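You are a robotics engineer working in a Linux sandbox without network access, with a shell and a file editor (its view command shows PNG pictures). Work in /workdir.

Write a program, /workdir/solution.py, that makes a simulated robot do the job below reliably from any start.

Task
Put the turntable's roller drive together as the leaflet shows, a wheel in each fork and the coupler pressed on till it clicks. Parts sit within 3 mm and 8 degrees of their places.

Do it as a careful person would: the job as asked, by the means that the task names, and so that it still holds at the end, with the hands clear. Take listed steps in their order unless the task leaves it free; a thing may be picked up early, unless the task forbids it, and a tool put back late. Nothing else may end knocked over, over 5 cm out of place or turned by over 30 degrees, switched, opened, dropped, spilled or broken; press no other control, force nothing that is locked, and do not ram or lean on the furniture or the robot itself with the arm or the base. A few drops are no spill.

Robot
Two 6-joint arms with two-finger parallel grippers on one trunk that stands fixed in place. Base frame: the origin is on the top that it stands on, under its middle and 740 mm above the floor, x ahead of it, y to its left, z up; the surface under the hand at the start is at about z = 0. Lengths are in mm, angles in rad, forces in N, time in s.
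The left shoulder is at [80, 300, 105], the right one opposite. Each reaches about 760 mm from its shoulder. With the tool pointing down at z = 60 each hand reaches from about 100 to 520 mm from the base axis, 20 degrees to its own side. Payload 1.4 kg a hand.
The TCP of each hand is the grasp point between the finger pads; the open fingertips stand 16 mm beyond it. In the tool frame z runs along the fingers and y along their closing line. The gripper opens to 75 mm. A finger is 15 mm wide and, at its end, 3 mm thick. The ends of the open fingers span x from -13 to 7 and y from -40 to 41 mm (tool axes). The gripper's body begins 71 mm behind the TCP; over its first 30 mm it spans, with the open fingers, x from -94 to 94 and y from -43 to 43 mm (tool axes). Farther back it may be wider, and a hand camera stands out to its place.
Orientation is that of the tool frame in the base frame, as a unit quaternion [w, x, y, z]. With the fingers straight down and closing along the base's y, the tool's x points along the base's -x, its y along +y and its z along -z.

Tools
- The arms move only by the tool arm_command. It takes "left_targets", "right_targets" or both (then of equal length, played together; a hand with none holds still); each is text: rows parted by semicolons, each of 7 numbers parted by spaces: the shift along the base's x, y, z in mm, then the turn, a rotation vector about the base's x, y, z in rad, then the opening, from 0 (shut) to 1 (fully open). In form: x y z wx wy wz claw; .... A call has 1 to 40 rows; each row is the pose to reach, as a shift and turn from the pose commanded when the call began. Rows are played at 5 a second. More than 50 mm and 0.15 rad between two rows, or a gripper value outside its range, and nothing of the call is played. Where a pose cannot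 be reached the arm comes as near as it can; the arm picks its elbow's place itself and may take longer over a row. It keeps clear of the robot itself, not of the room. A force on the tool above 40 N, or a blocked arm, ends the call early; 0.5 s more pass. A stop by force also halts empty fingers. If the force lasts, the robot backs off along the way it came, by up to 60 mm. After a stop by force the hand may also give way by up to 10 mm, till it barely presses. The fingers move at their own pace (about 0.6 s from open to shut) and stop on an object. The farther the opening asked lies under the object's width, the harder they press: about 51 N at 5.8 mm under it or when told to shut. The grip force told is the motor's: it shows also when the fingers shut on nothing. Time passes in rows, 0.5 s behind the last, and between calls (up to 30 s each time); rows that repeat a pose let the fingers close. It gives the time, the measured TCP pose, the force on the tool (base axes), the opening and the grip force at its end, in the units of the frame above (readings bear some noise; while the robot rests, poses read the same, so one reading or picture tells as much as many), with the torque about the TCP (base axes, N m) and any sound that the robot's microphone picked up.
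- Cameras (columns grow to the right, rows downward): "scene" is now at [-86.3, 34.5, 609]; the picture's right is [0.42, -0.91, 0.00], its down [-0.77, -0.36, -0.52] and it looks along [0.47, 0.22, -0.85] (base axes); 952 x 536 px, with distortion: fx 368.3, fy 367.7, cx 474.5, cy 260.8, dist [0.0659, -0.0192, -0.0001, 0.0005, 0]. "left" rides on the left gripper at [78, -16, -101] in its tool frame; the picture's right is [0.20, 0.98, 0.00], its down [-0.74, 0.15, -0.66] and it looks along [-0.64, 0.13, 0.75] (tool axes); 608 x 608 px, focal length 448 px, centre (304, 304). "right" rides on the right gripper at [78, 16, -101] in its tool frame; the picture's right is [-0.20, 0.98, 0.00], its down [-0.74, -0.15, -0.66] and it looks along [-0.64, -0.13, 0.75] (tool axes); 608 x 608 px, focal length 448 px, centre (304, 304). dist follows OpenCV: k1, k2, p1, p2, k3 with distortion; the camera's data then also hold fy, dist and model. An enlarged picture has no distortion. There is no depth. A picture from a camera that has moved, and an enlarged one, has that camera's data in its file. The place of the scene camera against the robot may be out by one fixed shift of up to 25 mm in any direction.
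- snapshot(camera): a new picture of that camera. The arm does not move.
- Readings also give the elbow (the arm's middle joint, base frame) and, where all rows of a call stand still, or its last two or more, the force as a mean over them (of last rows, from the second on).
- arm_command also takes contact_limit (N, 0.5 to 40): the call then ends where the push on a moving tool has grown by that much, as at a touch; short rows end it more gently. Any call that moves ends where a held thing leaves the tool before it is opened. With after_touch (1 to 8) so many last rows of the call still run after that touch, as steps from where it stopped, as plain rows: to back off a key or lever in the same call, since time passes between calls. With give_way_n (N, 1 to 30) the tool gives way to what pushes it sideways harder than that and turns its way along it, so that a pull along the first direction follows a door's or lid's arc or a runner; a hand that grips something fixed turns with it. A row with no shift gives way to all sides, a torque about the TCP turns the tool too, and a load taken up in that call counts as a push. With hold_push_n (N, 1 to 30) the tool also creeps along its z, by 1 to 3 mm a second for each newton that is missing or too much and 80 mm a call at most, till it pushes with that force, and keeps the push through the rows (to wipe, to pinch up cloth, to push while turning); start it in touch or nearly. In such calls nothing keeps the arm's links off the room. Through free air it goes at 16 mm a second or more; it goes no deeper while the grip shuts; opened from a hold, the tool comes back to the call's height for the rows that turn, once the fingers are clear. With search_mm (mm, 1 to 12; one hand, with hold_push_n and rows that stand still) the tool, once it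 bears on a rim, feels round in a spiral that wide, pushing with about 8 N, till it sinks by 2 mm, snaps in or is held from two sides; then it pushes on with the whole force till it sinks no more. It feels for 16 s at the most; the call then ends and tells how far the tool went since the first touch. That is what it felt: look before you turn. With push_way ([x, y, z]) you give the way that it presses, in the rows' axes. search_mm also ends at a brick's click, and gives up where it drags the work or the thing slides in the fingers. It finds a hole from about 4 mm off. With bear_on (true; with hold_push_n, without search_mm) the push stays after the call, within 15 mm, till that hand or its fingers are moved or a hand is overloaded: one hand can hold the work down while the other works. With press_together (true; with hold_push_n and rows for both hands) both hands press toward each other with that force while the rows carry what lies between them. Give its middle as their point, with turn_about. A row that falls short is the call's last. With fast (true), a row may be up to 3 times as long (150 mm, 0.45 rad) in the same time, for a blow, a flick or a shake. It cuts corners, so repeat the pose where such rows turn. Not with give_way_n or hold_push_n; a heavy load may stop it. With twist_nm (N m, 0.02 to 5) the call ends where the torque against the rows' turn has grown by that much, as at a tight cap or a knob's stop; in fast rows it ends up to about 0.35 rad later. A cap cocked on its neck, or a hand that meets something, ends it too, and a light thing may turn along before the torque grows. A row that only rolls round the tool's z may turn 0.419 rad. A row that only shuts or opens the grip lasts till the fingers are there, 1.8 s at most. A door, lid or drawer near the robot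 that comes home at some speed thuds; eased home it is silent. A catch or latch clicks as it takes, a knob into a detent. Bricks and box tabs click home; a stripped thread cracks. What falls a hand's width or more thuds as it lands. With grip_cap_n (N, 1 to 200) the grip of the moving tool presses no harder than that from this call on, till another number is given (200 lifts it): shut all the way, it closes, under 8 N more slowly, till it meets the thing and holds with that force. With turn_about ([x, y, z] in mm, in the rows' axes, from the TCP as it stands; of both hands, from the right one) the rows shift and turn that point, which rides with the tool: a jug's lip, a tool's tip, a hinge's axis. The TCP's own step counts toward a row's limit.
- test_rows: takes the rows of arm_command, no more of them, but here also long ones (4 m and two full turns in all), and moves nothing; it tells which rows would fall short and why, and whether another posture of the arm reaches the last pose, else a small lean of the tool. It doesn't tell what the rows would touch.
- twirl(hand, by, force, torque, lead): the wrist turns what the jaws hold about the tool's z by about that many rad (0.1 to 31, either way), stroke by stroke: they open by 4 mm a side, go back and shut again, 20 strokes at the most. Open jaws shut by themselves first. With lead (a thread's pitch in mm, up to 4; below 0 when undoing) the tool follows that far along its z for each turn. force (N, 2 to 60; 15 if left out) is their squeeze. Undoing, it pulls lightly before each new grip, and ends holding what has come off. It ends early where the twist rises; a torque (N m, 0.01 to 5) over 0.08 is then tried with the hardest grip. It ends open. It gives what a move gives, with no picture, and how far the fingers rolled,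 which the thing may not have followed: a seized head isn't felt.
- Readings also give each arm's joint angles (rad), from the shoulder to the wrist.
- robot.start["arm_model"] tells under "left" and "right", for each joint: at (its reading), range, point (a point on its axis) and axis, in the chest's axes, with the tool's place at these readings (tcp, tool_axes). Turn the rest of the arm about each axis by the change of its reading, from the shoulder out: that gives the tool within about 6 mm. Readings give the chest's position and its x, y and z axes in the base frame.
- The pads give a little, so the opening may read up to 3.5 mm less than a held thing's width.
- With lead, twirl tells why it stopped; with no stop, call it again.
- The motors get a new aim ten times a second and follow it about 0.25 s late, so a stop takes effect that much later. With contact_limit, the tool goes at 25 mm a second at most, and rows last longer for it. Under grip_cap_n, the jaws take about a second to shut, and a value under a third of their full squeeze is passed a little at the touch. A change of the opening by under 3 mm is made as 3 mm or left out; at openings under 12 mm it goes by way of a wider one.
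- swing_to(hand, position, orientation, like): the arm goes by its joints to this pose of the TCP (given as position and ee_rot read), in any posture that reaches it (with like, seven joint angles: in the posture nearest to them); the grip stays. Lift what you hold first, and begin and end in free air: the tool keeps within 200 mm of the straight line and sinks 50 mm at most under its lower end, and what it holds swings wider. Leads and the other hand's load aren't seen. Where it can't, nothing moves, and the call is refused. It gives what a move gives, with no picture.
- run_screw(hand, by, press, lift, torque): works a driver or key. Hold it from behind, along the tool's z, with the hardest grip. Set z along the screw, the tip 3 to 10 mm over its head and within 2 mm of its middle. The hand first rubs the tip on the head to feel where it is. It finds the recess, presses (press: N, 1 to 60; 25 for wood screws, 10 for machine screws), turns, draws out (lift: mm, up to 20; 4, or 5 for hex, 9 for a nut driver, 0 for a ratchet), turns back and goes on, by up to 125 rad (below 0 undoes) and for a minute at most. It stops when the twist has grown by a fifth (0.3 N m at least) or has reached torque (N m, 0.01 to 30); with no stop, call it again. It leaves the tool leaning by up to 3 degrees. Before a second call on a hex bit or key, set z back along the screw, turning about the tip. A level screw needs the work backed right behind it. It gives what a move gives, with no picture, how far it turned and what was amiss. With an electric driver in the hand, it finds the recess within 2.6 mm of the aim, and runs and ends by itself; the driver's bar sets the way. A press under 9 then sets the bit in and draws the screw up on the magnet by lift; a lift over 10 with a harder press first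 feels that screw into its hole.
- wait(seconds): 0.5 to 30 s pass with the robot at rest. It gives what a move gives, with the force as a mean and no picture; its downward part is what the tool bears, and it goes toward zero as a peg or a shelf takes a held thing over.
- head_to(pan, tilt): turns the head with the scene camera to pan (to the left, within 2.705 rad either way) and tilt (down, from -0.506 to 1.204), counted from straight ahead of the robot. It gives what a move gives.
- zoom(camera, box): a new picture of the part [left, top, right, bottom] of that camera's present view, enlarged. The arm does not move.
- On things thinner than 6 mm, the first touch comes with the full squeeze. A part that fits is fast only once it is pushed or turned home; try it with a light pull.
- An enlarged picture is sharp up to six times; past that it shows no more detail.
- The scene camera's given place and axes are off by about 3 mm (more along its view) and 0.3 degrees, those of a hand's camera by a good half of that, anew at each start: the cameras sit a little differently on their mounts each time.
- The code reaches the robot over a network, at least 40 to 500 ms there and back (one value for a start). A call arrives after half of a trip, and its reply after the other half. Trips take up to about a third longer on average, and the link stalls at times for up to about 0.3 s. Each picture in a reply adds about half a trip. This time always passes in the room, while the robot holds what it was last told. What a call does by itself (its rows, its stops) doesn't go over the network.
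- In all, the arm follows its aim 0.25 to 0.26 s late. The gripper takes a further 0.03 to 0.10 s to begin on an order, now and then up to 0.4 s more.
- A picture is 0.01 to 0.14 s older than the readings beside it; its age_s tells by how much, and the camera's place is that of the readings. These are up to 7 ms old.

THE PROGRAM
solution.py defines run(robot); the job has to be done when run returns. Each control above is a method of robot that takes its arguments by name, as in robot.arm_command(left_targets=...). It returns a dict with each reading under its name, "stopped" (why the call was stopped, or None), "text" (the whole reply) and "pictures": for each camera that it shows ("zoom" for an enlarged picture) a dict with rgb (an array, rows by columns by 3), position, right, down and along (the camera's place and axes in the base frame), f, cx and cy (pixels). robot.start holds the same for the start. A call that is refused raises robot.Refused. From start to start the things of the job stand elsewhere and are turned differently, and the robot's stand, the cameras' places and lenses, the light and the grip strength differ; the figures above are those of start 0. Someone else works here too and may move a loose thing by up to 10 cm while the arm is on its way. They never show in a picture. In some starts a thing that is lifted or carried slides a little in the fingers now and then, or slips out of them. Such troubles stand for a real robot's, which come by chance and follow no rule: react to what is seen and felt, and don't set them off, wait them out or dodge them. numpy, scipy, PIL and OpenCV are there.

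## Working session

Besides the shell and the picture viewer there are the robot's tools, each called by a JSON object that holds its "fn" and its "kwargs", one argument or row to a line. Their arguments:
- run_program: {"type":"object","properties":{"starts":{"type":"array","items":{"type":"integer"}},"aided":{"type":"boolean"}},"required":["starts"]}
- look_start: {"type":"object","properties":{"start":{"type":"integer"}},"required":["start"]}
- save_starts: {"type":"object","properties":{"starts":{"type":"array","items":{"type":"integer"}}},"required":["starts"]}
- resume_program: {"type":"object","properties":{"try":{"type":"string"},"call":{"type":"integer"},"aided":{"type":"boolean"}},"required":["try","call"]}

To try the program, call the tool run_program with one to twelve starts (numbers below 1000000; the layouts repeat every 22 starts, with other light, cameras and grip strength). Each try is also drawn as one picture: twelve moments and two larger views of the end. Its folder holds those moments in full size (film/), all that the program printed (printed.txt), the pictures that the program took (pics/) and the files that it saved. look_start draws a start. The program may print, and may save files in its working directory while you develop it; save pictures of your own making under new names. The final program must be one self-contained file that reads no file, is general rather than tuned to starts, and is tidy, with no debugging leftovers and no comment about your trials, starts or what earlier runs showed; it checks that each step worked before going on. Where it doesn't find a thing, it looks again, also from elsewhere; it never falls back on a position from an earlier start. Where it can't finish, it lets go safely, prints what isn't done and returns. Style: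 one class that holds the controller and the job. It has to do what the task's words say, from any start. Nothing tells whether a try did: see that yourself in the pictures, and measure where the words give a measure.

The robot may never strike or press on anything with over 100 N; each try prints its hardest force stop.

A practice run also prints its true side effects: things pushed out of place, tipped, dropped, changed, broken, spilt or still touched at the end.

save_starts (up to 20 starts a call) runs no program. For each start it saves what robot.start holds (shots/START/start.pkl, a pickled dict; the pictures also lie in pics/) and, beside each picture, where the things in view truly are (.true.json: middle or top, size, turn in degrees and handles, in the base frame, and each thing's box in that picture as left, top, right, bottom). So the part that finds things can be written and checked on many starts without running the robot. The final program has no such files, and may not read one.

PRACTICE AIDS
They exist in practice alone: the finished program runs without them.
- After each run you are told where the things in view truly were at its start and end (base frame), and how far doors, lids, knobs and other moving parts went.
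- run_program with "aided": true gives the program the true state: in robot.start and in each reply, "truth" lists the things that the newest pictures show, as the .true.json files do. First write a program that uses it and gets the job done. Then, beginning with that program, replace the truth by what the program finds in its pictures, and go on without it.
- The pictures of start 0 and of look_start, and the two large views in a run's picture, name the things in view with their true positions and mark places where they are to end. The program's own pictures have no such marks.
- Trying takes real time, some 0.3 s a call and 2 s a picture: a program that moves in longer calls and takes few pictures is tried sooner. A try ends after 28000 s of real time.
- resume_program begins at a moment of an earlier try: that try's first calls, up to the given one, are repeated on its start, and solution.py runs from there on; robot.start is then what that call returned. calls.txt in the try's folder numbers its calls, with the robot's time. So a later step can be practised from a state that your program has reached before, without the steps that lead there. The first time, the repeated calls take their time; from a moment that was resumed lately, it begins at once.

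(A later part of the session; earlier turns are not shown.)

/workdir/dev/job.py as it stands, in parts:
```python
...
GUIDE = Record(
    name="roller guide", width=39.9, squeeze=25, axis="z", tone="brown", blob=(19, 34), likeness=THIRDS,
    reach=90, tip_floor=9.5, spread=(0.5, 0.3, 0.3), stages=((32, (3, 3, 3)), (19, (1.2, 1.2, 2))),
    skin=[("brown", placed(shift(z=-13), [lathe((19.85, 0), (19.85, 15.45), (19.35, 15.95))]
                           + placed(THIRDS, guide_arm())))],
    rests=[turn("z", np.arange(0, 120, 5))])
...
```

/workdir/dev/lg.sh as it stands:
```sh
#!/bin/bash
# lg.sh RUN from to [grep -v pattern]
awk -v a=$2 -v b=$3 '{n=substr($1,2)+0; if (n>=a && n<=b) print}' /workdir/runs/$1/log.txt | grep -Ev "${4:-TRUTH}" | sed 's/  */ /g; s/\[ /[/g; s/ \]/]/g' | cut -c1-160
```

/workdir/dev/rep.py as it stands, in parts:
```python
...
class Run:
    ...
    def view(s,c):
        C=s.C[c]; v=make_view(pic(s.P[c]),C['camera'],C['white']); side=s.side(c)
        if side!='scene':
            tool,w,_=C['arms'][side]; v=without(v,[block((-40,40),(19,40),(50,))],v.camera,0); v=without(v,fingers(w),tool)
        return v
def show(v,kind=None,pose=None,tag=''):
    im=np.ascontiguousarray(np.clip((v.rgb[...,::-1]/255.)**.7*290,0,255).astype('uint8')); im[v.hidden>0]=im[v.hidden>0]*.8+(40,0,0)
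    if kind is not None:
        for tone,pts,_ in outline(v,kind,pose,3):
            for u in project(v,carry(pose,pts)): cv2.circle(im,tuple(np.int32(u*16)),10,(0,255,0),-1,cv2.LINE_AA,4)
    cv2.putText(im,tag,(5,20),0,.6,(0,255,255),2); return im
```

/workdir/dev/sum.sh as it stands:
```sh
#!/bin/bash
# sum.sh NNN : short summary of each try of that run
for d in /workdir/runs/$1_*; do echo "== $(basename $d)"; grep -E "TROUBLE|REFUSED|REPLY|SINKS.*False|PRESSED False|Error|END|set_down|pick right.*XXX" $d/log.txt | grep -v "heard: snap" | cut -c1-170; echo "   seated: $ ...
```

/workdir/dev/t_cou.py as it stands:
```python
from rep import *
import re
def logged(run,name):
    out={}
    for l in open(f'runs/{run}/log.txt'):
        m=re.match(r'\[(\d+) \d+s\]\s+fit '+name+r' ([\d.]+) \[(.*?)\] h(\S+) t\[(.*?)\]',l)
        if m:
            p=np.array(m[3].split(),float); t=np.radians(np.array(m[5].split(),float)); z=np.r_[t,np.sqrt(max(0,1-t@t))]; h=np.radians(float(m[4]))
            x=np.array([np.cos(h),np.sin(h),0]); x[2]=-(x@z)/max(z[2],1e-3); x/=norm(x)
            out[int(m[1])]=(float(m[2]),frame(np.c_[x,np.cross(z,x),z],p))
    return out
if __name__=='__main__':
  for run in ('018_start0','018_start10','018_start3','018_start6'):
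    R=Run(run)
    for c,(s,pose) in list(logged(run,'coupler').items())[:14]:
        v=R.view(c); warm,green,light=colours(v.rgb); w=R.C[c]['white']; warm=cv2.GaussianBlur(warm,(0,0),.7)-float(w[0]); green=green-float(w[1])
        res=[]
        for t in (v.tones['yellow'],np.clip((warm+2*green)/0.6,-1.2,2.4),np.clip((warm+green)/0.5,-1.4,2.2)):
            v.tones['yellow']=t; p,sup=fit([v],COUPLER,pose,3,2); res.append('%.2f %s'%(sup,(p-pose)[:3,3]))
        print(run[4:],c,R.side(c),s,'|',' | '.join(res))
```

{"fn": "run_program", "kwargs": {
  "starts": [0,1,2,4,5,7,8,9,11,12,13,14],
  "aided": true
}}

```text
start 0: the program ran to its end; ended at 337 s after 240 calls; force stops 0; side effects: none; picture: runs/020_start0/film.png
truly, at the start (base frame, mm): turntable plinth middle [242.0, 268.0, 30.0], turned 91.0 degrees; roller guide middle [229.0, 569.0, 8.0], turned -133.0 degrees; turntable wheel middle [317.0, 15.0, 11.0], turned -171.0 degrees; turntable wheel middle [315.0, 70.0, 11.0], turned 103.0 degrees; turntable wheel middle [104.0, 40.0, 11.0], turned -72.0 degrees; drive coupler middle [-15.0, 126.0, 9.0], turned 73.0 degrees; leaflet middle [514.0, 340.0, 133.0], turned -100.0 degrees; wheel rest middle [182.0, -35.0, 4.0], turned -90.0 degrees
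truly, at the end (base frame, mm): turntable plinth middle [242.0, 268.0, 30.0], turned 91.0 degrees; roller guide middle [234.0, 254.0, 42.0], turned 151.0 degrees; turntable wheel middle [322.0, 270.0, 45.0], turned -179.0 degrees; turntable wheel middle [204.0, 198.0, 45.0], turned 62.0 degrees; turntable wheel middle [201.0, 337.0, 45.0], turned -59.0 degrees; drive coupler middle [242.0, 268.0, 60.0], turned -89.0 degrees; leaflet middle [514.0, 340.0, 133.0], turned -100.0 degrees; wheel rest middle [182.0, -35.0, 4.0], turned -90.0 degrees
Trying again, as the left arm has no clear route.

start 1: the program ran to its end; ended at 345 s after 212 calls; force stops 0; side effects: none; picture: runs/020_start1/film.png
truly, at the start (base frame, mm): turntable plinth middle [323.0, 360.0, 30.0], turned -80.0 degrees; roller guide middle [353.0, 619.0, 8.0], turned 25.0 degrees; turntable wheel middle [308.0, 21.0, 11.0], turned 44.0 degrees; turntable wheel middle [206.0, 163.0, 11.0], turned -41.0 degrees; drive coupler middle [394.0, 78.0, 9.0], turned 179.0 degrees; wheel rest middle [232.0, 15.0, 4.0], turned -90.0 degrees
truly, at the end (base frame, mm): turntable plinth middle [323.0, 360.0, 30.0], turned -80.0 degrees; roller guide middle [311.0, 373.0, 42.0], turned 45.0 degrees; turntable wheel middle [400.0, 380.0, 45.0], turned -165.0 degrees; turntable wheel middle [123.0, 394.0, 11.0], turned -124.0 degrees; turntable wheel middle [267.0, 418.0, 45.0], turned -45.0 degrees; drive coupler middle [394.0, 78.0, 9.0], turned 179.0 degrees; wheel rest middle [232.0, 15.0, 4.0], turned -90.0 degrees
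Trying again, as the left hand has no way to grasp the wheel.
Trying again, as the left hand has no way to grasp the wheel.
Trying again, as the left hand has no way to grasp the wheel.
Trying again, as the left hand has no way to grasp the wheel.
Trying again, as the left hand has no way to grasp the wheel.
dev stop

start 2: the program ran to its end; ended at 372 s after 252 calls; force stops 0; side effects: tt coupler is still touched; picture: runs/020_start2/film.png
truly, at the start (base frame, mm): turntable plinth middle [265.0, -218.0, 30.0], turned 73.0 degrees; roller guide middle [221.0, 85.0, 8.0], turned -140.0 degrees; turntable wheel middle [362.0, -496.0, 11.0], turned -20.0 degrees; turntable wheel middle [317.0, -509.0, 11.0], turned 63.0 degrees; turntable wheel middle [94.0, -538.0, 11.0], turned 124.0 degrees; drive coupler middle [95.0, -428.0, 9.0], turned -171.0 degrees; wheel rest middle [232.0, -485.0, 4.0], turned -90.0 degrees; leaflet middle [575.0, -94.0, 133.0], turned -81.0 degrees
truly, at the end (base frame, mm): turntable plinth middle [265.0, -218.0, 30.0], turned 73.0 degrees; roller guide middle [253.0, -229.0, 42.0], turned 133.0 degrees; turntable wheel middle [248.0, -141.0, 45.0], turned -77.0 degrees; turntable wheel middle [207.0, -273.0, 45.0], turned -137.0 degrees; turntable wheel middle [342.0, -242.0, 45.0], turned 164.0 degrees; drive coupler middle [95.0, -426.0, 101.0], turned -171.0 degrees; wheel rest middle [232.0, -485.0, 4.0], turned -90.0 degrees
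Trying again, as the wheel slipped out of the fingers.
Trying again, as the wheel is no longer where it was seen.
Trying again, as the right arm has no clear posture for its next step.
Trying again, as the right arm has no clear posture for its next step.
Trying again, as the right arm has no clear posture for its next step.
dev stop

start 4: the program ran to its end; ended at 428 s after 309 calls; force stops 0; side effects: none; picture: runs/020_start4/film.png
truly, at the start (base frame, mm): turntable plinth middle [295.0, 224.0, 30.0], turned -91.0 degrees; roller guide middle [124.0, 484.0, 8.0], turned 60.0 degrees; turntable wheel middle [103.0, 102.0, 11.0], turned 63.0 degrees; turntable wheel middle [164.0, 70.0, 11.0], turned 124.0 degrees; turntable wheel middle [435.0, 77.0, 11.0], turned -61.0 degrees; drive coupler middle [434.0, -180.0, 9.0], turned 116.0 degrees; leaflet middle [596.0, 154.0, 133.0], turned -89.0 degrees; wheel rest middle [232.0, -85.0, 4.0], turned -90.0 degrees
truly, at the end (base frame, mm): turntable plinth middle [295.0, 224.0, 30.0], turned -91.0 degrees; roller guide middle [236.0, 92.0, 38.0], turned -26.0 degrees; turntable wheel middle [150.0, 76.0, 15.0], turned -179.0 degrees; turntable wheel middle [275.0, 15.0, 15.0], turned 126.0 degrees; drive coupler middle [434.0, -180.0, 9.0], turned 116.0 degrees; wheel rest middle [232.0, -85.0, 4.0], turned -90.0 degrees; leaflet middle [596.0, 154.0, 133.0], turned -89.0 degrees
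Trying again, as the roller guide is not where it was put.
Trying again, as the roller guide is not where it was put.
Trying again, as the roller guide is not where it was put.
Trying again, as the wheel is no longer where it was seen.
Trying again, as the fingers did not close on the wheel.
dev stop

start 5: the program ran to its end; ended at 416 s after 293 calls; force stops 0; side effects: none; picture: runs/020_start5/film.png
truly, at the start (base frame, mm): turntable plinth middle [278.0, 264.0, 30.0], turned 87.0 degrees; roller guide middle [264.0, 528.0, 8.0], turned -142.0 degrees; turntable wheel middle [281.0, -205.0, 11.0], turned 130.0 degrees; turntable wheel middle [149.0, 54.0, 11.0], turned 37.0 degrees; turntable wheel middle [329.0, 37.0, 11.0], turned 174.0 degrees; drive coupler middle [278.0, 67.0, 9.0], turned -93.0 degrees; leaflet middle [595.0, 199.0, 133.0], turned -91.0 degrees; wheel rest middle [232.0, -85.0, 4.0], turned -90.0 degrees
truly, at the end (base frame, mm): turntable plinth middle [278.0, 264.0, 30.0], turned 87.0 degrees; roller guide middle [270.0, 249.0, 42.0], turned 150.0 degrees; turntable wheel middle [239.0, 195.0, 45.0], turned 60.0 degrees; turntable wheel middle [238.0, 333.0, 45.0], turned -60.0 degrees; turntable wheel middle [359.0, 264.0, 45.0], turned -180.0 degrees; drive coupler middle [278.0, 264.0, 60.0], turned -93.0 degrees; wheel rest middle [232.0, -85.0, 4.0], turned -90.0 degrees; leaflet middle [595.0, 199.0, 133.0], turned -91.0 degrees
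Trying again, as the wheel is no longer where it was seen.

start 7: the program ran to its end; ended at 314 s after 255 calls; force stops 0; side effects: tt wheel0 is still touched; picture: runs/020_start7/film.png
truly, at the start (base frame, mm): turntable plinth middle [329.0, 248.0, 30.0], turned -78.0 degrees; roller guide middle [351.0, 542.0, 8.0], turned 4.0 degrees; turntable wheel middle [221.0, 79.0, 11.0], turned 59.0 degrees; turntable wheel middle [292.0, -165.0, 11.0], turned 35.0 degrees; turntable wheel middle [331.0, 82.0, 11.0], turned -20.0 degrees; drive coupler middle [331.0, -38.0, 9.0], turned -6.0 degrees; leaflet middle [600.0, 214.0, 133.0], turned -89.0 degrees; wheel rest middle [232.0, -85.0, 4.0], turned -90.0 degrees
truly, at the end (base frame, mm): turntable plinth middle [329.0, 248.0, 30.0], turned -78.0 degrees; roller guide middle [345.0, 252.0, 42.0], turned -76.0 degrees; turntable wheel middle [274.0, 306.0, 96.0], turned 133.0 degrees; turntable wheel middle [274.0, 305.0, 45.0], turned 134.0 degrees; turntable wheel middle [406.0, 266.0, 45.0], turned 14.0 degrees; drive coupler middle [331.0, -38.0, 9.0], turned -6.0 degrees; wheel rest middle [232.0, -85.0, 4.0], turned -90.0 degrees; leaflet middle [600.0, 214.0, 133.0], turned -89.0 degrees
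Trying again, as the wheel does not sit in its place.
Trying again, as the fingers did not close on the wheel.
Trying again, as the roller guide is not where it was put.
Trying again, as the roller guide is not where it was put.
Trying again, as the roller guide is not where it was put.
dev stop

start 8: the program ran to its end; ended at 300 s after 216 calls; force stops 0; side effects: none; picture: runs/020_start8/film.png
truly, at the start (base frame, mm): turntable plinth middle [241.0, 236.0, 30.0], turned 177.0 degrees; roller guide middle [201.0, 563.0, 8.0], turned -32.0 degrees; turntable wheel middle [83.0, 94.0, 11.0], turned -25.0 degrees; turntable wheel middle [122.0, -3.0, 11.0], turned 12.0 degrees; turntable wheel middle [330.0, 0.0, 11.0], turned -1.0 degrees; drive coupler middle [-41.0, 96.0, 9.0], turned -141.0 degrees; leaflet middle [551.0, 288.0, 133.0], turned -89.0 degrees; wheel rest middle [182.0, -35.0, 4.0], turned -90.0 degrees
truly, at the end (base frame, mm): turntable plinth middle [241.0, 236.0, 30.0], turned 177.0 degrees; roller guide middle [257.0, 236.0, 42.0], turned -88.0 degrees; turntable wheel middle [204.0, 165.0, 45.0], turned -118.0 degrees; turntable wheel middle [321.0, 239.0, 45.0], turned 2.0 degrees; turntable wheel middle [199.0, 303.0, 45.0], turned -58.0 degrees; drive coupler middle [-41.0, 96.0, 9.0], turned -141.0 degrees; wheel rest middle [182.0, -35.0, 4.0], turned -90.0 degrees; leaflet middle [551.0, 288.0, 133.0], turned -89.0 degrees
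Trying again, as the roller guide is no longer where it was seen.
Trying again, as the wheel slipped out of the fingers.
Trying again, as the left arm has no clear route.
Trying again, as the left arm has no clear route.
Trying again, as the left arm has no clear route.
dev stop

start 9: the program ran to its end; ended at 377 s after 251 calls; force stops 0; side effects: none; picture: runs/020_start9/film.png
truly, at the start (base frame, mm): turntable plinth middle [332.0, 201.0, 30.0], turned -97.0 degrees; roller guide middle [263.0, 525.0, 8.0], turned 59.0 degrees; turntable wheel middle [80.0, 146.0, 11.0], turned 11.0 degrees; turntable wheel middle [141.0, 8.0, 11.0], turned 12.0 degrees; turntable wheel middle [430.0, -50.0, 11.0], turned 177.0 degrees; drive coupler middle [105.0, 81.0, 9.0], turned -34.0 degrees; leaflet middle [587.0, 248.0, 133.0], turned -86.0 degrees; wheel rest middle [232.0, -85.0, 4.0], turned -90.0 degrees
truly, at the end (base frame, mm): turntable plinth middle [267.0, 225.0, 30.0], turned -98.0 degrees; roller guide middle [263.0, 241.0, 42.0], turned 15.0 degrees; turntable wheel middle [211.0, 169.0, 45.0], turned 45.0 degrees; turntable wheel middle [247.0, 303.0, 45.0], turned -75.0 degrees; turntable wheel middle [345.0, 205.0, 45.0], turned 165.0 degrees; drive coupler middle [267.0, 225.0, 60.0], turned 23.0 degrees; wheel rest middle [232.0, -85.0, 4.0], turned -90.0 degrees; leaflet middle [587.0, 248.0, 133.0], turned -86.0 degrees

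start 11: the program ran to its end; ended at 326 s after 238 calls; force stops 0; side effects: none; picture: runs/020_start11/film.png
truly, at the start (base frame, mm): turntable plinth middle [296.0, 248.0, 30.0], turned 8.0 degrees; roller guide middle [259.0, 500.0, 8.0], turned -27.0 degrees; turntable wheel middle [457.0, 67.0, 11.0], turned 143.0 degrees; turntable wheel middle [340.0, 67.0, 11.0], turned 175.0 degrees; turntable wheel middle [327.0, -1.0, 11.0], turned -154.0 degrees; drive coupler middle [152.0, 77.0, 9.0], turned -177.0 degrees; leaflet middle [552.0, 380.0, 133.0], turned -94.0 degrees; wheel rest middle [232.0, 15.0, 4.0], turned -90.0 degrees
truly, at the end (base frame, mm): turntable plinth middle [296.0, 248.0, 30.0], turned 8.0 degrees; roller guide middle [312.0, 252.0, 42.0], turned -79.0 degrees; turntable wheel middle [243.0, 309.0, 45.0], turned 131.0 degrees; turntable wheel middle [270.0, 173.0, 45.0], turned 71.0 degrees; turntable wheel middle [374.0, 264.0, 45.0], turned -169.0 degrees; drive coupler middle [296.0, 248.0, 60.0], turned -83.0 degrees; leaflet middle [552.0, 380.0, 133.0], turned -94.0 degrees; wheel rest middle [232.0, 15.0, 4.0], turned -90.0 degrees

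start 12: the program ran to its end; ended at 504 s after 292 calls; force stops 0; side effects: none; picture: runs/020_start12/film.png
truly, at the start (base frame, mm): turntable plinth middle [341.0, 291.0, 30.0], turned 95.0 degrees; roller guide middle [232.0, 621.0, 8.0], turned -51.0 degrees; turntable wheel middle [131.0, -41.0, 11.0], turned -161.0 degrees; turntable wheel middle [347.0, 94.0, 11.0], turned 175.0 degrees; turntable wheel middle [118.0, 86.0, 11.0], turned 154.0 degrees; drive coupler middle [340.0, 26.0, 9.0], turned 63.0 degrees; leaflet middle [591.0, 382.0, 133.0], turned -89.0 degrees; wheel rest middle [232.0, 15.0, 4.0], turned -90.0 degrees
truly, at the end (base frame, mm): turntable plinth middle [341.0, 291.0, 30.0], turned 95.0 degrees; roller guide middle [357.0, 293.0, 42.0], turned -82.0 degrees; turntable wheel middle [420.0, 302.0, 45.0], turned -172.0 degrees; turntable wheel middle [291.0, 355.0, 45.0], turned 128.0 degrees; turntable wheel middle [311.0, 216.0, 45.0], turned -112.0 degrees; drive coupler middle [341.0, 291.0, 60.0], turned 34.0 degrees; wheel rest middle [232.0, 15.0, 4.0], turned -90.0 degrees; leaflet middle [591.0, 382.0, 133.0], turned -89.0 degrees

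start 13: the program ran to its end; ended at 423 s after 252 calls; force stops 0; side effects: none; picture: runs/020_start13/film.png
truly, at the start (base frame, mm): turntable plinth middle [317.0, 285.0, 30.0], turned -92.0 degrees; roller guide middle [284.0, 572.0, 8.0], turned -165.0 degrees; turntable wheel middle [296.0, 15.0, 11.0], turned 41.0 degrees; turntable wheel middle [184.0, 63.0, 11.0], turned 109.0 degrees; turntable wheel middle [308.0, 59.0, 11.0], turned 177.0 degrees; drive coupler middle [189.0, 131.0, 9.0], turned 87.0 degrees; leaflet middle [575.0, 327.0, 133.0], turned -88.0 degrees; wheel rest middle [232.0, 15.0, 4.0], turned -90.0 degrees
truly, at the end (base frame, mm): turntable plinth middle [317.0, 285.0, 30.0], turned -92.0 degrees; roller guide middle [308.0, 271.0, 42.0], turned 151.0 degrees; turntable wheel middle [275.0, 354.0, 45.0], turned 121.0 degrees; turntable wheel middle [277.0, 215.0, 45.0], turned -119.0 degrees; turntable wheel middle [396.0, 286.0, 45.0], turned -179.0 degrees; drive coupler middle [317.0, 285.0, 60.0], turned 148.0 degrees; leaflet middle [575.0, 327.0, 133.0], turned -88.0 degrees; wheel rest middle [232.0, 15.0, 4.0], turned -90.0 degrees

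start 14: the program ran to its end; ended at 521 s after 311 calls; force stops 0; side effects: none; picture: runs/020_start14/film.png
truly, at the start (base frame, mm): turntable plinth middle [353.0, 203.0, 30.0], turned -93.0 degrees; roller guide middle [351.0, 455.0, 8.0], turned 12.0 degrees; turntable wheel middle [398.0, 32.0, 11.0], turned -165.0 degrees; turntable wheel middle [182.0, 113.0, 11.0], turned 129.0 degrees; turntable wheel middle [463.0, 20.0, 11.0], turned 170.0 degrees; drive coupler middle [227.0, -208.0, 9.0], turned 142.0 degrees; leaflet middle [602.0, 217.0, 133.0], turned -89.0 degrees; wheel rest middle [232.0, -85.0, 4.0], turned -90.0 degrees
truly, at the end (base frame, mm): turntable plinth middle [353.0, 203.0, 30.0], turned -93.0 degrees; roller guide middle [369.0, 201.0, 42.0], turned -96.0 degrees; turntable wheel middle [432.0, 196.0, 45.0], turned 174.0 degrees; turntable wheel middle [319.0, 276.0, 45.0], turned 114.0 degrees; drive coupler middle [227.0, -208.0, 9.0], turned 142.0 degrees; wheel rest middle [232.0, -85.0, 4.0], turned -90.0 degrees
Trying again, as the roller guide is not where it was put.
Trying again, as the coupler is no longer where it was seen.
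Trying again, as the coupler is no longer where it was seen.
Trying again, as the coupler is no longer where it was seen.
Trying again, as the coupler is no longer where it was seen.
dev stop
```

```bash
cd /workdir && . dev/env && dev/sum.sh 020 | grep -v "^   seated" | cut -c1-190
```

```text
== 020_start0
[194 256s] !! TROUBLE in pick the left arm has no clear route
[240 337s] END real 449 s, cpu 37
== 020_start1
[186 313s] !! TROUBLE in plan_grasp the left hand has no way to grasp the wheel
[192 322s] !! TROUBLE in plan_grasp the left hand has no way to grasp the wheel
[197 328s] !! TROUBLE in plan_grasp the left hand has no way to grasp the wheel
[202 334s] !! TROUBLE in plan_grasp the left hand has no way to grasp the wheel
[207 339s] !! TROUBLE in plan_grasp the left hand has no way to grasp the wheel
[212 345s] !! TROUBLE in plan_grasp the left hand has no way to grasp the wheel
[212 345s] END real 426 s, cpu 49
== 020_start11
[238 326s] END real 445 s, cpu 34
== 020_start12
[116 198s] SINKS 8.5 False 12.1
[144 240s] SINKS 8.5 False 11.1
[292 503s] END real 588 s, cpu 41
== 020_start13
[28 36s] !! TROUBLE in look_at the left arm has no clear posture for its next step
[252 423s] END real 525 s, cpu 37
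== 020_start14
[137 214s] !! TROUBLE in descend the roller guide is not where it was put
[138 217s] set_down left
[255 407s] !! TROUBLE in descend the coupler is no longer where it was seen
[268 438s] !! TROUBLE in pick the coupler is no longer where it was seen
[279 452s] !! TROUBLE in descend the coupler is no longer where it was seen
[290 464s] !! TROUBLE in descend the coupler is no longer where it was seen
[311 519s] !! TROUBLE in pick the coupler is no longer where it was seen
[311 519s] END real 579 s, cpu 51
== 020_start2
[117 184s]    REPLY arm_command stopped in row 4 (right hand): the held thing left the tool; the commanded pose is now the measured one ['stopped in row 4 (right hand): t
[118 186s] !! TROUBLE in follow the wheel slipped out of the fingers
[165 255s] !! TROUBLE in pick the wheel is no longer where it was seen
[212 331s] !! TROUBLE in look_at the right arm has no clear posture for its next step
[243 362s] set_down right
[245 364s] !! TROUBLE in set_down the right arm has no clear posture for its next step
[246 366s] set_down right
[248 368s] !! TROUBLE in set_down the right arm has no clear posture for its next step
[248 368s] set_down right
[250 369s] !! TROUBLE in set_down the right arm has no clear posture for its next step
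[250 369s] set_down right
[252 371s] !! TROUBLE in set_down the right arm has no clear posture for its next step
[252 371s] END real 457 s, cpu 37
== 020_start4
[28 30s] !! TROUBLE in look_at the left arm has no clear posture for its next step
[192 266s] !! TROUBLE in check the roller guide is not where it was put
[211 283s] !! TROUBLE in descend the roller guide is not where it was put
[211 283s] set_down left
[242 334s] !! TROUBLE in descend the roller guide is not where it was put
[242 334s] set_down left
[265 368s] !! TROUBLE in pick the wheel is no longer where it was seen
[292 409s] !! TROUBLE in pick the fingers did not close on the wheel
[309 426s] !! TROUBLE in pick the wheel is no longer where it was seen
[309 426s] END real 582 s, cpu 62
== 020_start5
[73 96s] !! TROUBLE in pick the wheel is no longer where it was seen
[143 185s] set_down right
[293 416s] END real 502 s, cpu 42
== 020_start7
[137 183s] !! TROUBLE in check the wheel does not sit in its place
[150 193s] !! TROUBLE in pick the fingers did not close on the wheel
[179 223s] !! TROUBLE in descend the roller guide is not where it was put
[179 223s] set_down left
[204 252s] !! TROUBLE in descend the roller guide is not where it was put
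[204 252s] set_down left
[229 281s] !! TROUBLE in descend the roller guide is not where it was put
[229 281s] set_down left
[255 313s] !! TROUBLE in descend the roller guide is not where it was put
[255 313s] END real 417 s, cpu 38
== 020_start8
[37 46s] !! TROUBLE in pick the roller guide is no longer where it was seen
[85 114s]    REPLY arm_command stopped in row 4 (left hand): the held thing left the tool; the commanded pose is now the measured one ['stopped in row 4 (left hand): the 
[86 115s] !! TROUBLE in follow the wheel slipped out of the fingers
[201 285s] !! TROUBLE in pick the left arm has no clear route
[206 290s] !! TROUBLE in pick the left arm has no clear route
[211 295s] !! TROUBLE in pick the left arm has no clear route
[216 300s] !! TROUBLE in pick the left arm has no clear route
[216 300s] END real 400 s, cpu 41
== 020_start9
[251 377s] END real 491 s, cpu 36
```

```bash
cd /workdir && . dev/env && dev/lg.sh 020_start4 172 195 'held|bias|fit plinth' | cut -c1-150; ls runs/020_start4/ov | awk -F_ '$1>=180 && $1<=212' | tr '\n' ' '
```

```text
[172 232s] grip left 0 -> 20.8 23.1
[173 234s] follow l [173.15 74.23 49.69] err [0.63 -0.36 -1.85] dq [-1. 10. -3. -1. 0. -3.] F [-0.7, -0.6, -1.8] w 20.8
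[174 234s] fit wheel 0.99 [172.93 74.81 51.83] h127.9 t[-2.79 -1.65] moved [0.44 -0.27 1.95] [1.69 -2.74 0.5]
[174 234s] insert wheel 2
[175 241s] follow l [263.12 165. 92.77] err [1.47 -0.45 -0.08] dq [-1. 2. -1. -4. 2. -1.] F [-1.2, 0.1, 0.5] w 20.8
[175 241s] descend left 
[176 241s] TRUTH pli[295, 224, 30]-91/0 gui[311, 223, 42]-91/0 whe[256, 294, 45]119/0 whe[259, 155, 96]59/1 whe[375, 223, 45]-1/2 cou[434, -180, 9]116
[177 241s] fit wheel 0.93 [263.8 165.89 95.59] h62.6 t[-2.23 1.44] moved [0.07 0.21 0.31] [-1.45 -1.85 -0.01]
[177 241s] fit roller guide 0.62 [296.17 236.1 46.96] h2.3 t[0.01 0.03] moved [0.1 0.2 -0.] [-0. -0. -0.35]
[177 241s] AIM [3.42 4.02 50.54] [-0.35 -0.19 0.31]
[178 243s] follow l [258.41 164.24 69.51] err [-0.05 -0.47 0.97] dq [1. 1. -5. 4. 0. 7.] F [0.7, -1.4, 0.2] w 20.8
[179 243s] TRUTH pli[295, 224, 30]-91/0 gui[311, 223, 42]-91/0 whe[256, 294, 45]119/0 whe[255, 155, 73]59/1 whe[375, 223, 45]-1/2 cou[434, -180, 9]116
[180 243s] fit wheel 0.98 [258.86 165.12 72.18] h62.4 t[-3.52 1.39] moved [-0.06 -0.16 -0.25] [-1.45 -3.55 -0.02]
[180 243s] fit roller guide 0.57 [295.46 235.26 46.79] h2.3 t[-0.08 0.06] moved [-0.13 0.16 -0.] [-0. 0. 0.24]
[180 243s] fit roller guide 0.57 [295.47 235.26 46.79] h2.3 t[-0.08 0.06] moved [-0.12 0.15 -0.] [-0. 0. 3.23]
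[180 243s] AIM [1.05 0.19 27.36] [0.43 -0.05 0.12]
[181 245s] follow l [257.76 163.23 60.2] err [-0.13 -0.75 1.1] dq [-1. 4. -9. 8. -5. 3.] F [0.6, -0.2, 2.1] w 20.8
[182 248s] ease l err [0.51 1.74 1.06] dq [-3. 4. -8. 3. 1. -2.] trim [-1. -0. -5. 2. -1. 0.] F [0.5, -0.8, 0.7]
[183 248s] TRUTH pli[295, 224, 30]-91/0 gui[311, 223, 42]-91/0 whe[256, 294, 45]119/0 whe[255, 154, 62]59/1 whe[375, 223, 45]-1/2 cou[434, -180, 9]116
[184 248s] fit wheel 0.94 [259.92 164.17 62.03] h62.5 t[-4.55 2.2] moved [0.01 -0.02 -0.04] [-2.17 -4.44 0.09]
[184 248s] fit roller guide 0.47 [295.38 236.32 47.07] h2.6 t[-0. 0.01] moved [-0.24 0.17 -0.] [0. -0. 0.24]
[184 248s] AIM [-0.33 1.7 16.96] [0.08 -0.17 -0.13]
[185 252s] ease l err [-0.27 -0.46 -0.69] dq [1. 2. 1. -0. -1. 1.] trim [1. -2. -1. 1. -1. 2.] F [0.1, 0.1, -0.3]
[186 252s] TRUTH pli[295, 224, 30]-91/0 gui[311, 223, 42]-91/0 whe[256, 294, 45]119/0 whe[254, 155, 61]59/0 whe[375, 223, 45]-1/2 cou[434, -180, 9]116
[187 252s] fit wheel 0.94 [258.06 165.47 60.93] h62.5 t[-3.35 1.52] moved [-0.01 0.03 0.] [-1.63 -3.49 -0.1]
[187 252s] fit roller guide 0.50 [295.27 236.68 46.96] h2.6 t[-0. 0.03] moved [0.1 -0.05 -0.] [0. -0. -0.05]
[187 252s] AIM [-0.36 -0.3 15.93] [0.29 0.07 -0.09]
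[188 258s] ease l err [0.36 0.32 0.47] dq [-2. 1. -3. 2. -0. 1.] trim [0. -3. -2. 1. -1. 1.] F [0.3, -0.3, 0.5]
[188 258s] SINKS 8.5 True 9.0
[189 263s] ease l err [0.9 1.2 2.83] dq [2. -4. -6. 5. 10. 6.] trim [0. -3. -2. 1. -1. 1.] F [-0.7, 0.5, 1.8]
[189 263s] SINKS 0 True 2.8
[189 263s] release left
[190 264s] grip left 32 -> 31.7 0.1
[191 266s] follow l [258.75 165.56 94.91] err [-0.24 -0.38 1.22] dq [2. -4. -2. 2. -0. -2.] F [0.6, -0.4, -1.5] w 31.7
[191 266s] check wheel 2
[192 266s] TRUTH pli[295, 224, 30]-91/0 gui[312, 224, 42]-88/0 whe[254, 291, 45]122/14 whe[257, 153, 45]62/16 whe[375, 226, 45]2/6 cou[434, -180, 9]11
[192 266s] fit roller guide 0.40 [295.96 236.04 47.03] h4.7 t[0.03 0.02] moved [0.89 -0.2 -0.] [0. 0. 2.18]
[192 266s] fit roller guide 0.41 [295.94 236.05 47.03] h4.7 t[0.03 0.02] moved [0.87 -0.19 -0.] [-0. -0. -3.8]
[192 266s] !! TROUBLE in check the roller guide is not where it was put
[192 266s] withdraw
[192 266s] fetch wheel 
[192 266s] find wheel
[193 266s] TRUTH pli[295, 224, 30]-91/0 gui[312, 224, 42]-88/0 whe[254, 291, 45]122/14 whe[257, 153, 45]62/16 whe[375, 226, 45]2/6 cou[434, -180, 9]11
[194 266s] fit wheel 0.62 [260.98 163.38 44.35] h63.9 t[4.15 -1.51] moved [0.89 2.31 3.84] [1.65 4.11 3.89]
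[194 266s] fit wheel 0.66 [261. 163.47 44.56] h63.9 t[6.21 -2.44] moved [-0.66 -2.71 -4.93] [2.66 6.14 3.86]
[194 266s] fit wheel 0.69 [260.98 163.47 44.56] h63.8 t[-6.84 4.19] moved [-1.77 0.22 -0.44] [-3.21 -7.41 -16.11]
[194 266s] park right
[194 266s] grasps left cost 3.3
[194 266s] grasps right cost inf
[194 266s] pick left wheel 
[195 269s] grip left 36 -> 35.6 0.0
[195 269s] grasps left cost 3.3
[195 269s] plan left lean 1 q [0.76 -0.07 1.97 1.24 1.56 -1.26]
0180_guide.jpg 0180_wheel.jpg 0183_plinth.jpg 0184_guide.jpg 0184_wheel.jpg 0186_plinth.jpg 0187_guide.jpg 0187_wheel.jpg 0192_guide.jpg 0192_plinth.jpg 0194_wheel.jpg 0198_wheel.jpg 0200_wheel.jpg 0202_wheel.jpg 0205_wheel.jpg 0208_wheel.jpg 0210_plinth.jpg 0211_guide.jpg 0211_wheel.jpg 
```

```bash
cd /workdir && . dev/env && python - <<'E'
from t_cou import *
ims=[]
for run,c in (('020_start4',192),('020_start7',179),('020_start14',137)):
    R=Run(run); L=logged(run,'roller guide'); c2=max(k for k in L if k<=c); s,p=L[c2]; 
    if R.P[c2].count('zoom'): c2-=1
    v=R.view(c2); print(run,c2,s,R.C[c2]['white'])
    def g(a,lo,hi): return cv2.applyColorMap(np.uint8(np.clip((a-lo)/(hi-lo),0,1)*255),cv2.COLORMAP_JET)
    ims.append(np.vstack([show(v,GUIDE,p,'%d %.2f'%(c2,s)),g(v.tones['brown'],-.2,1.4)]))
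cv2.imwrite('dev/a.png',np.hstack(ims))
E
```

```text
020_start4 192 0.41 (np.float64(0.2557445771260953), np.float64(0.053815332096183166))
020_start7 178 0.44 (np.float64(0.2976716518771196), np.float64(0.021100177245188423))
020_start14 136 0.43 (np.float64(0.25415601444095776), np.float64(0.0036347275011143765))
```

View /workdir/dev/a.png

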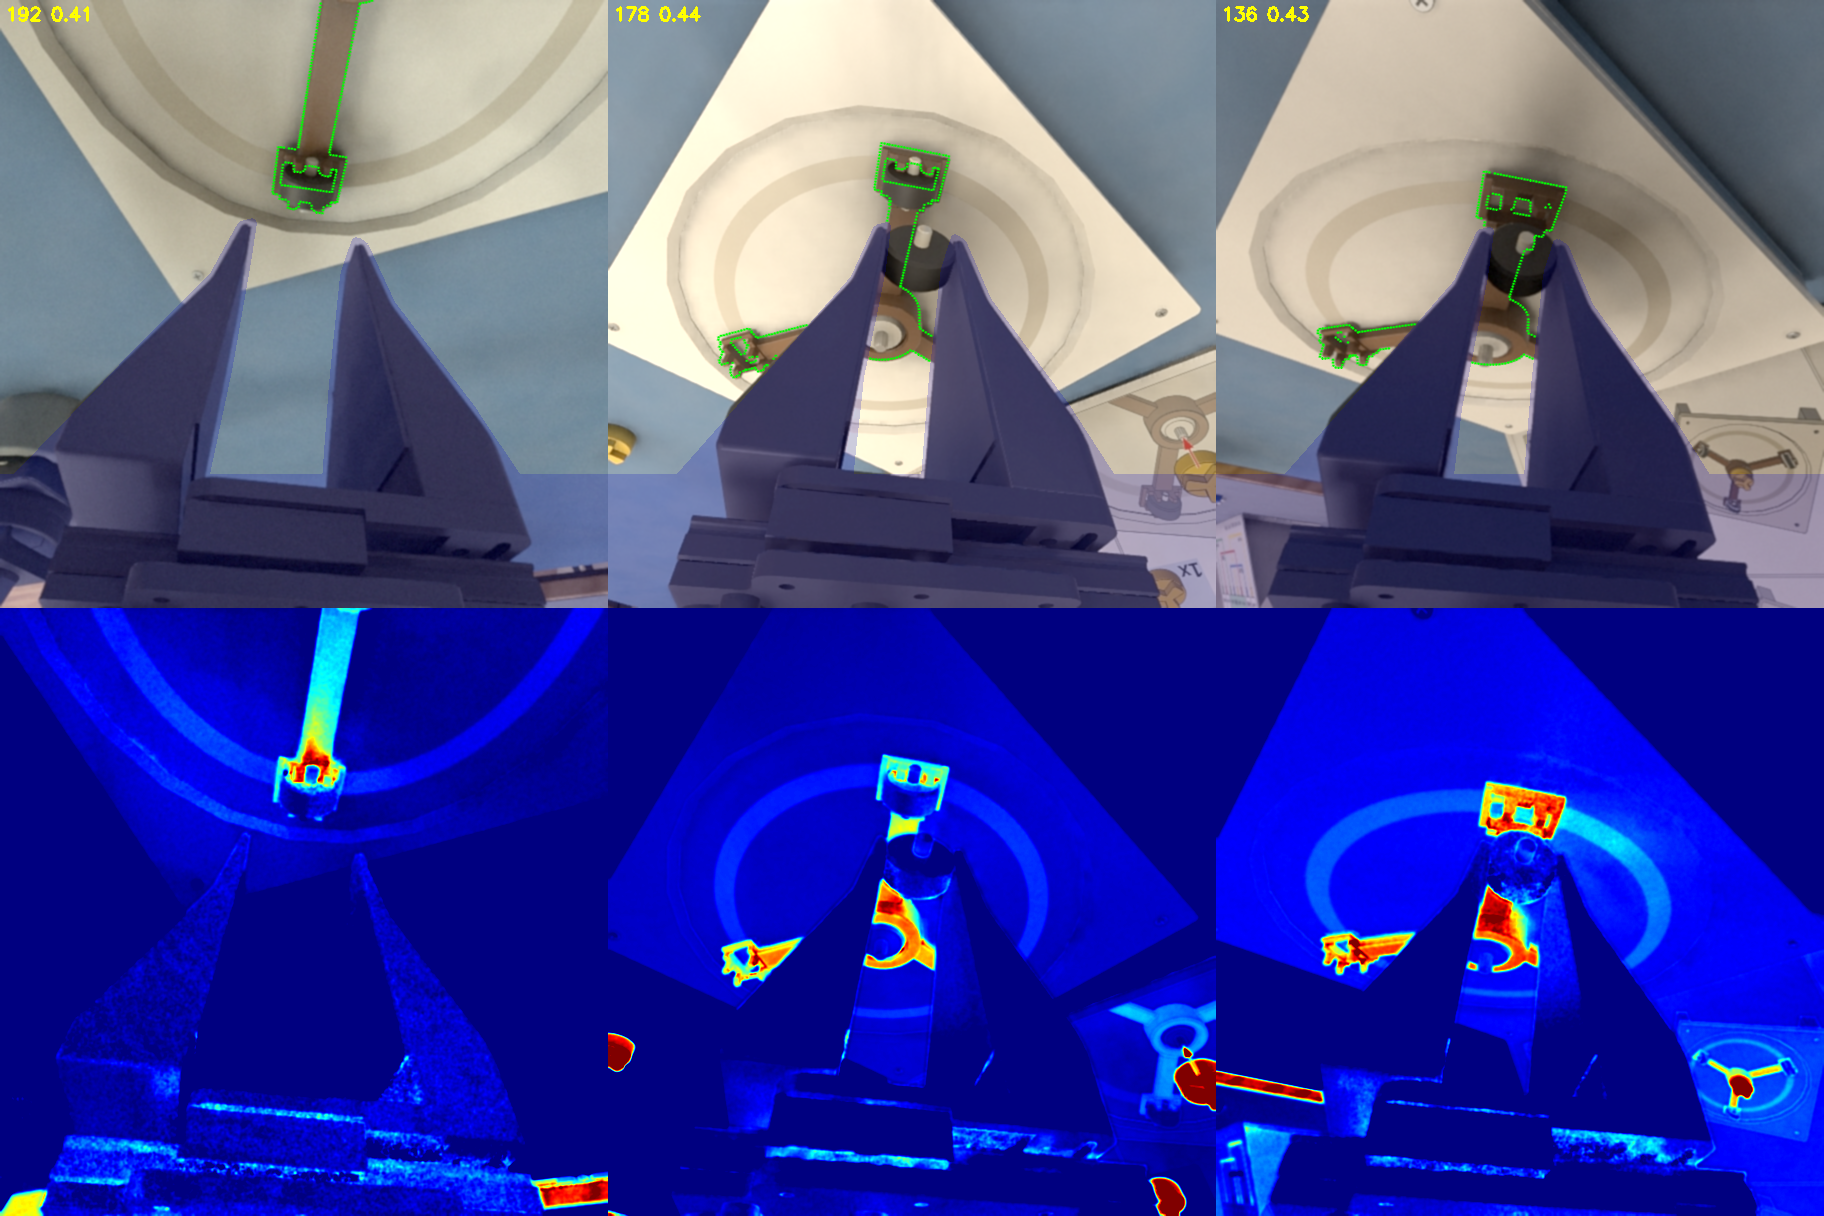

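```bash
cd /workdir && . dev/env && grep -E "TRUTH|TROUBLE|grip |set_down|pick |insert|SINKS" runs/020_start4/log.txt | awk '{n=substr($1,2)+0; if (n>=195 && n<=300) print}' | sed 's/  */ /g; s/cou\[.*//' | cut -c1-150 | uniq -f2; dev/lg.sh 020_start7 133 150 'held|bias|fit plinth|follow' | cut -c1-150
```

```text
[195 269s] grip left 36 -> 35.6 0.0
[197 270s] TRUTH pli[295, 224, 30]-91/0 gui[312, 224, 42]-88/0 whe[254, 291, 45]122/14 whe[257, 153, 45]62/16 whe[375, 226, 45]2/6 
[206 280s] grip left 0 -> 20.8 22.6
[208 281s] insert wheel 2
[210 283s] TRUTH pli[295, 224, 30]-91/0 gui[311, 225, 84]-90/5 whe[255, 294, 84]120/10 whe[254, 156, 95]60/16 whe[375, 226, 84]0/3 
[211 283s] !! TROUBLE in descend the roller guide is not where it was put
[211 283s] set_down left
[213 285s] TRUTH pli[295, 224, 30]-91/0 gui[311, 225, 85]-90/5 whe[255, 294, 84]120/10 whe[255, 156, 96]60/16 
[218 301s] grip left 32 -> 31.7 0.0
[220 302s] TRUTH pli[295, 224, 30]-91/0 gui[235, 94, 38]-24/27 whe[150, 73, 15]-176/22 whe[278, 18, 15]129/49 
[221 302s] pick left wheel 
[222 305s] grip left 36 -> 35.6 0.0
[224 307s] TRUTH pli[295, 224, 30]-91/0 gui[235, 94, 38]-24/27 whe[150, 73, 15]-176/22 whe[278, 18, 15]129/49 
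[237 326s] grip left 0 -> 24.8 21.8
[239 327s] insert wheel 2
[241 334s] TRUTH pli[295, 224, 30]-91/0 gui[311, 223, 107]-91/17 whe[256, 292, 91]118/13 whe[256, 153, 95]61/58 
[242 334s] !! TROUBLE in descend the roller guide is not where it was put
[242 334s] set_down left
[244 337s] TRUTH pli[295, 224, 30]-91/0 gui[311, 223, 107]-91/17 whe[256, 293, 91]118/13 whe[256, 153, 95]61/58 whe[370, 223, 128]0/18 
[249 352s] grip left 32 -> 32.3 0.1
[251 353s] TRUTH pli[295, 224, 30]-91/0 gui[236, 97, 40]-26/28 whe[151, 81, 15]-179/23 whe[277, 20, 15]127/51 whe[260, 145, 72]64/29 
[257 359s] TRUTH pli[295, 224, 30]-91/0 gui[236, 97, 40]-26/28 whe[151, 81, 15]-179/23 whe[277, 20, 15]127/51 
[260 359s] pick left wheel 
[261 363s] grip left 36 -> 36.3 0.0
[263 368s] TRUTH pli[295, 224, 30]-91/0 gui[236, 97, 40]-26/28 whe[151, 81, 15]-179/23 whe[277, 20, 15]127/51 
[265 368s] !! TROUBLE in pick the wheel is no longer where it was seen
[267 372s] TRUTH pli[295, 224, 30]-91/0 gui[236, 97, 40]-26/28 whe[151, 81, 15]-179/23 whe[277, 20, 15]127/51 
[273 377s] TRUTH pli[295, 224, 30]-91/0 gui[236, 97, 40]-26/28 whe[151, 81, 15]-179/23 whe[277, 20, 15]127/51 whe[260, 145, 72]64/29 
[276 377s] pick left wheel 
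[277 381s] grip left 36 -> 36.3 0.0
[279 387s] TRUTH pli[295, 224, 30]-91/0 gui[236, 97, 40]-26/28 whe[151, 81, 15]-179/23 whe[277, 20, 15]127/51 whe[260, 145, 72]64/29 
[292 409s] grip left 0 -> 25.1 22.4
[292 409s] !! TROUBLE in pick the fingers did not close on the wheel
[294 410s] TRUTH pli[295, 224, 30]-91/0 gui[236, 93, 84]-26/27 whe[151, 77, 60]-179/23 whe[277, 17, 60]127/53 whe[260, 142, 115]64/28 
[300 415s] TRUTH pli[295, 224, 30]-91/0 gui[236, 93, 84]-26/27 whe[151, 77, 60]-179/22 whe[277, 17, 61]127/53 whe[260, 142, 115]64/28 
[133 180s] ease l err [-0.13 0.02 0.22] dq [-2. -1. -0. 0. -3. -1.] trim [-1. -2. -3. 1. -1. 0.] F [0.4, -0.6, 0.5]
[133 180s] SINKS 0 True 0.2
[133 180s] release left
[134 181s] grip left 32 -> 31.8 0.0
[135 183s] check wheel 1
[136 183s] TRUTH pli[329, 248, 30]-78/0 gui[345, 252, 42]-77/0 whe[221, 79, 11]59/0 whe[274, 306, 45]133/0 whe[407, 266, 45]13/2 cou[331, -38, 9]-6/0
[136 183s] fit roller guide 0.62 [336.72 240.7 46.95] h11.0 t[-0.02 0.02] moved [0.08 0.56 -0.] [-0. 0. 0.63]
[137 183s] fit wheel 0.68 [284.9 299.72 43.37] h131.0 t[-0.56 3.4] moved [0.65 -1.29 -1.54] [-3.38 -0.55 -0.05]
[137 183s] !! TROUBLE in check the wheel does not sit in its place
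[137 183s] withdraw
[137 183s] fetch wheel 
[137 183s] find wheel
[138 183s] TRUTH pli[329, 248, 30]-78/0 gui[345, 252, 42]-77/0 whe[221, 79, 11]59/0 whe[274, 306, 45]133/0 whe[407, 266, 45]13/2 cou[331, -38, 9]-6/0
[139 183s] fit wheel 0.67 [284.95 299.65 43.15] h131.1 t[-0.92 3.06] moved [0.45 -1.6 -1.85] [-2.98 -1.16 -8.94]
[139 183s] fit wheel 0.68 [284.99 299.64 43.05] h131.1 t[1.65 5.05] moved [-1.56 0.11 2.28] [-5.17 1.26 -8.96]
[139 183s] fit wheel 0.69 [284.92 299.71 43.26] h131.1 t[0.44 4.29] moved [-4.23 5.86 10.94] [-4.24 0.85 11.05]
[139 183s] park right
[139 183s] grasps left cost 1.6
[139 183s] grasps right cost inf
[139 183s] pick left wheel 
[140 186s] grip left 36 -> 35.8 0.1
[140 186s] grasps left cost 1.6
[140 186s] plan left lean 3 q [0.11 -0.1 1.98 1.22 1.54 -0.75]
[142 187s] TRUTH pli[329, 248, 30]-78/0 gui[345, 252, 42]-77/0 whe[221, 79, 11]59/0 whe[274, 306, 45]133/0 whe[407, 266, 45]13/2 cou[331, -38, 9]-6/0
[143 187s] fit wheel 0.64 [284.34 299.68 43.09] h131.2 t[16.4 15.31] moved [-4.4 5.04 11.24] [-14.05 18.31 10.93]
[143 187s] fit wheel 0.64 [284.33 299.72 43.16] h131.4 t[13.5 12.91] moved [2.08 -0.03 -1.84] [-11.75 15.01 11.21]
[143 187s] fit wheel 0.65 [284.33 299.7 43.12] h131.4 t[9.89 9.57] moved [-0.58 1.4 2.5] [-8.65 10.91 11.23]
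[143 187s] fit wheel 0.66 [284.26 299.75 43.29] h131.2 t[4.08 4.53] moved [-1.41 0.71 2.68] [-4.84 3.73 -8.83]
[143 187s] grasps left cost 1.1
[144 187s] plan left lean 1 q [0.13 -0.07 1.97 1.23 1.56 -0.73]
[144 187s] descend left 
[145 187s] fit wheel 0.71 [284.14 299.79 43.31] h131.2 t[0.86 0.68] moved [-0.12 0.04 0.02] [-0.13 1.33 -0.04]
[145 187s] AIM [1.42 0.68 51.41] [-2.16 -1.96 0.02]
[147 190s] fit wheel 0.64 [284.89 299.23 42.76] h130.7 t[1.03 4.68] moved [0.75 -0.56 -0.55] [-4.73 0.98 -0.52]
[147 190s] AIM [1.31 -0.07 22.38] [2.16 1.99 0.59]
[149 191s] fit wheel 0.65 [285.14 299.38 43.27] h130.9 t[-1.31 2.04] moved [0.25 0.15 0.51] [0.14 0.58 0.12]
[149 191s] AIM [0.93 -0.26 -0.96] [-0.54 -0.27 0.02]
[150 193s] grip left 0 -> 26.0 21.4
[150 193s] !! TROUBLE in pick the fingers did not close on the wheel
[150 193s] withdraw
```

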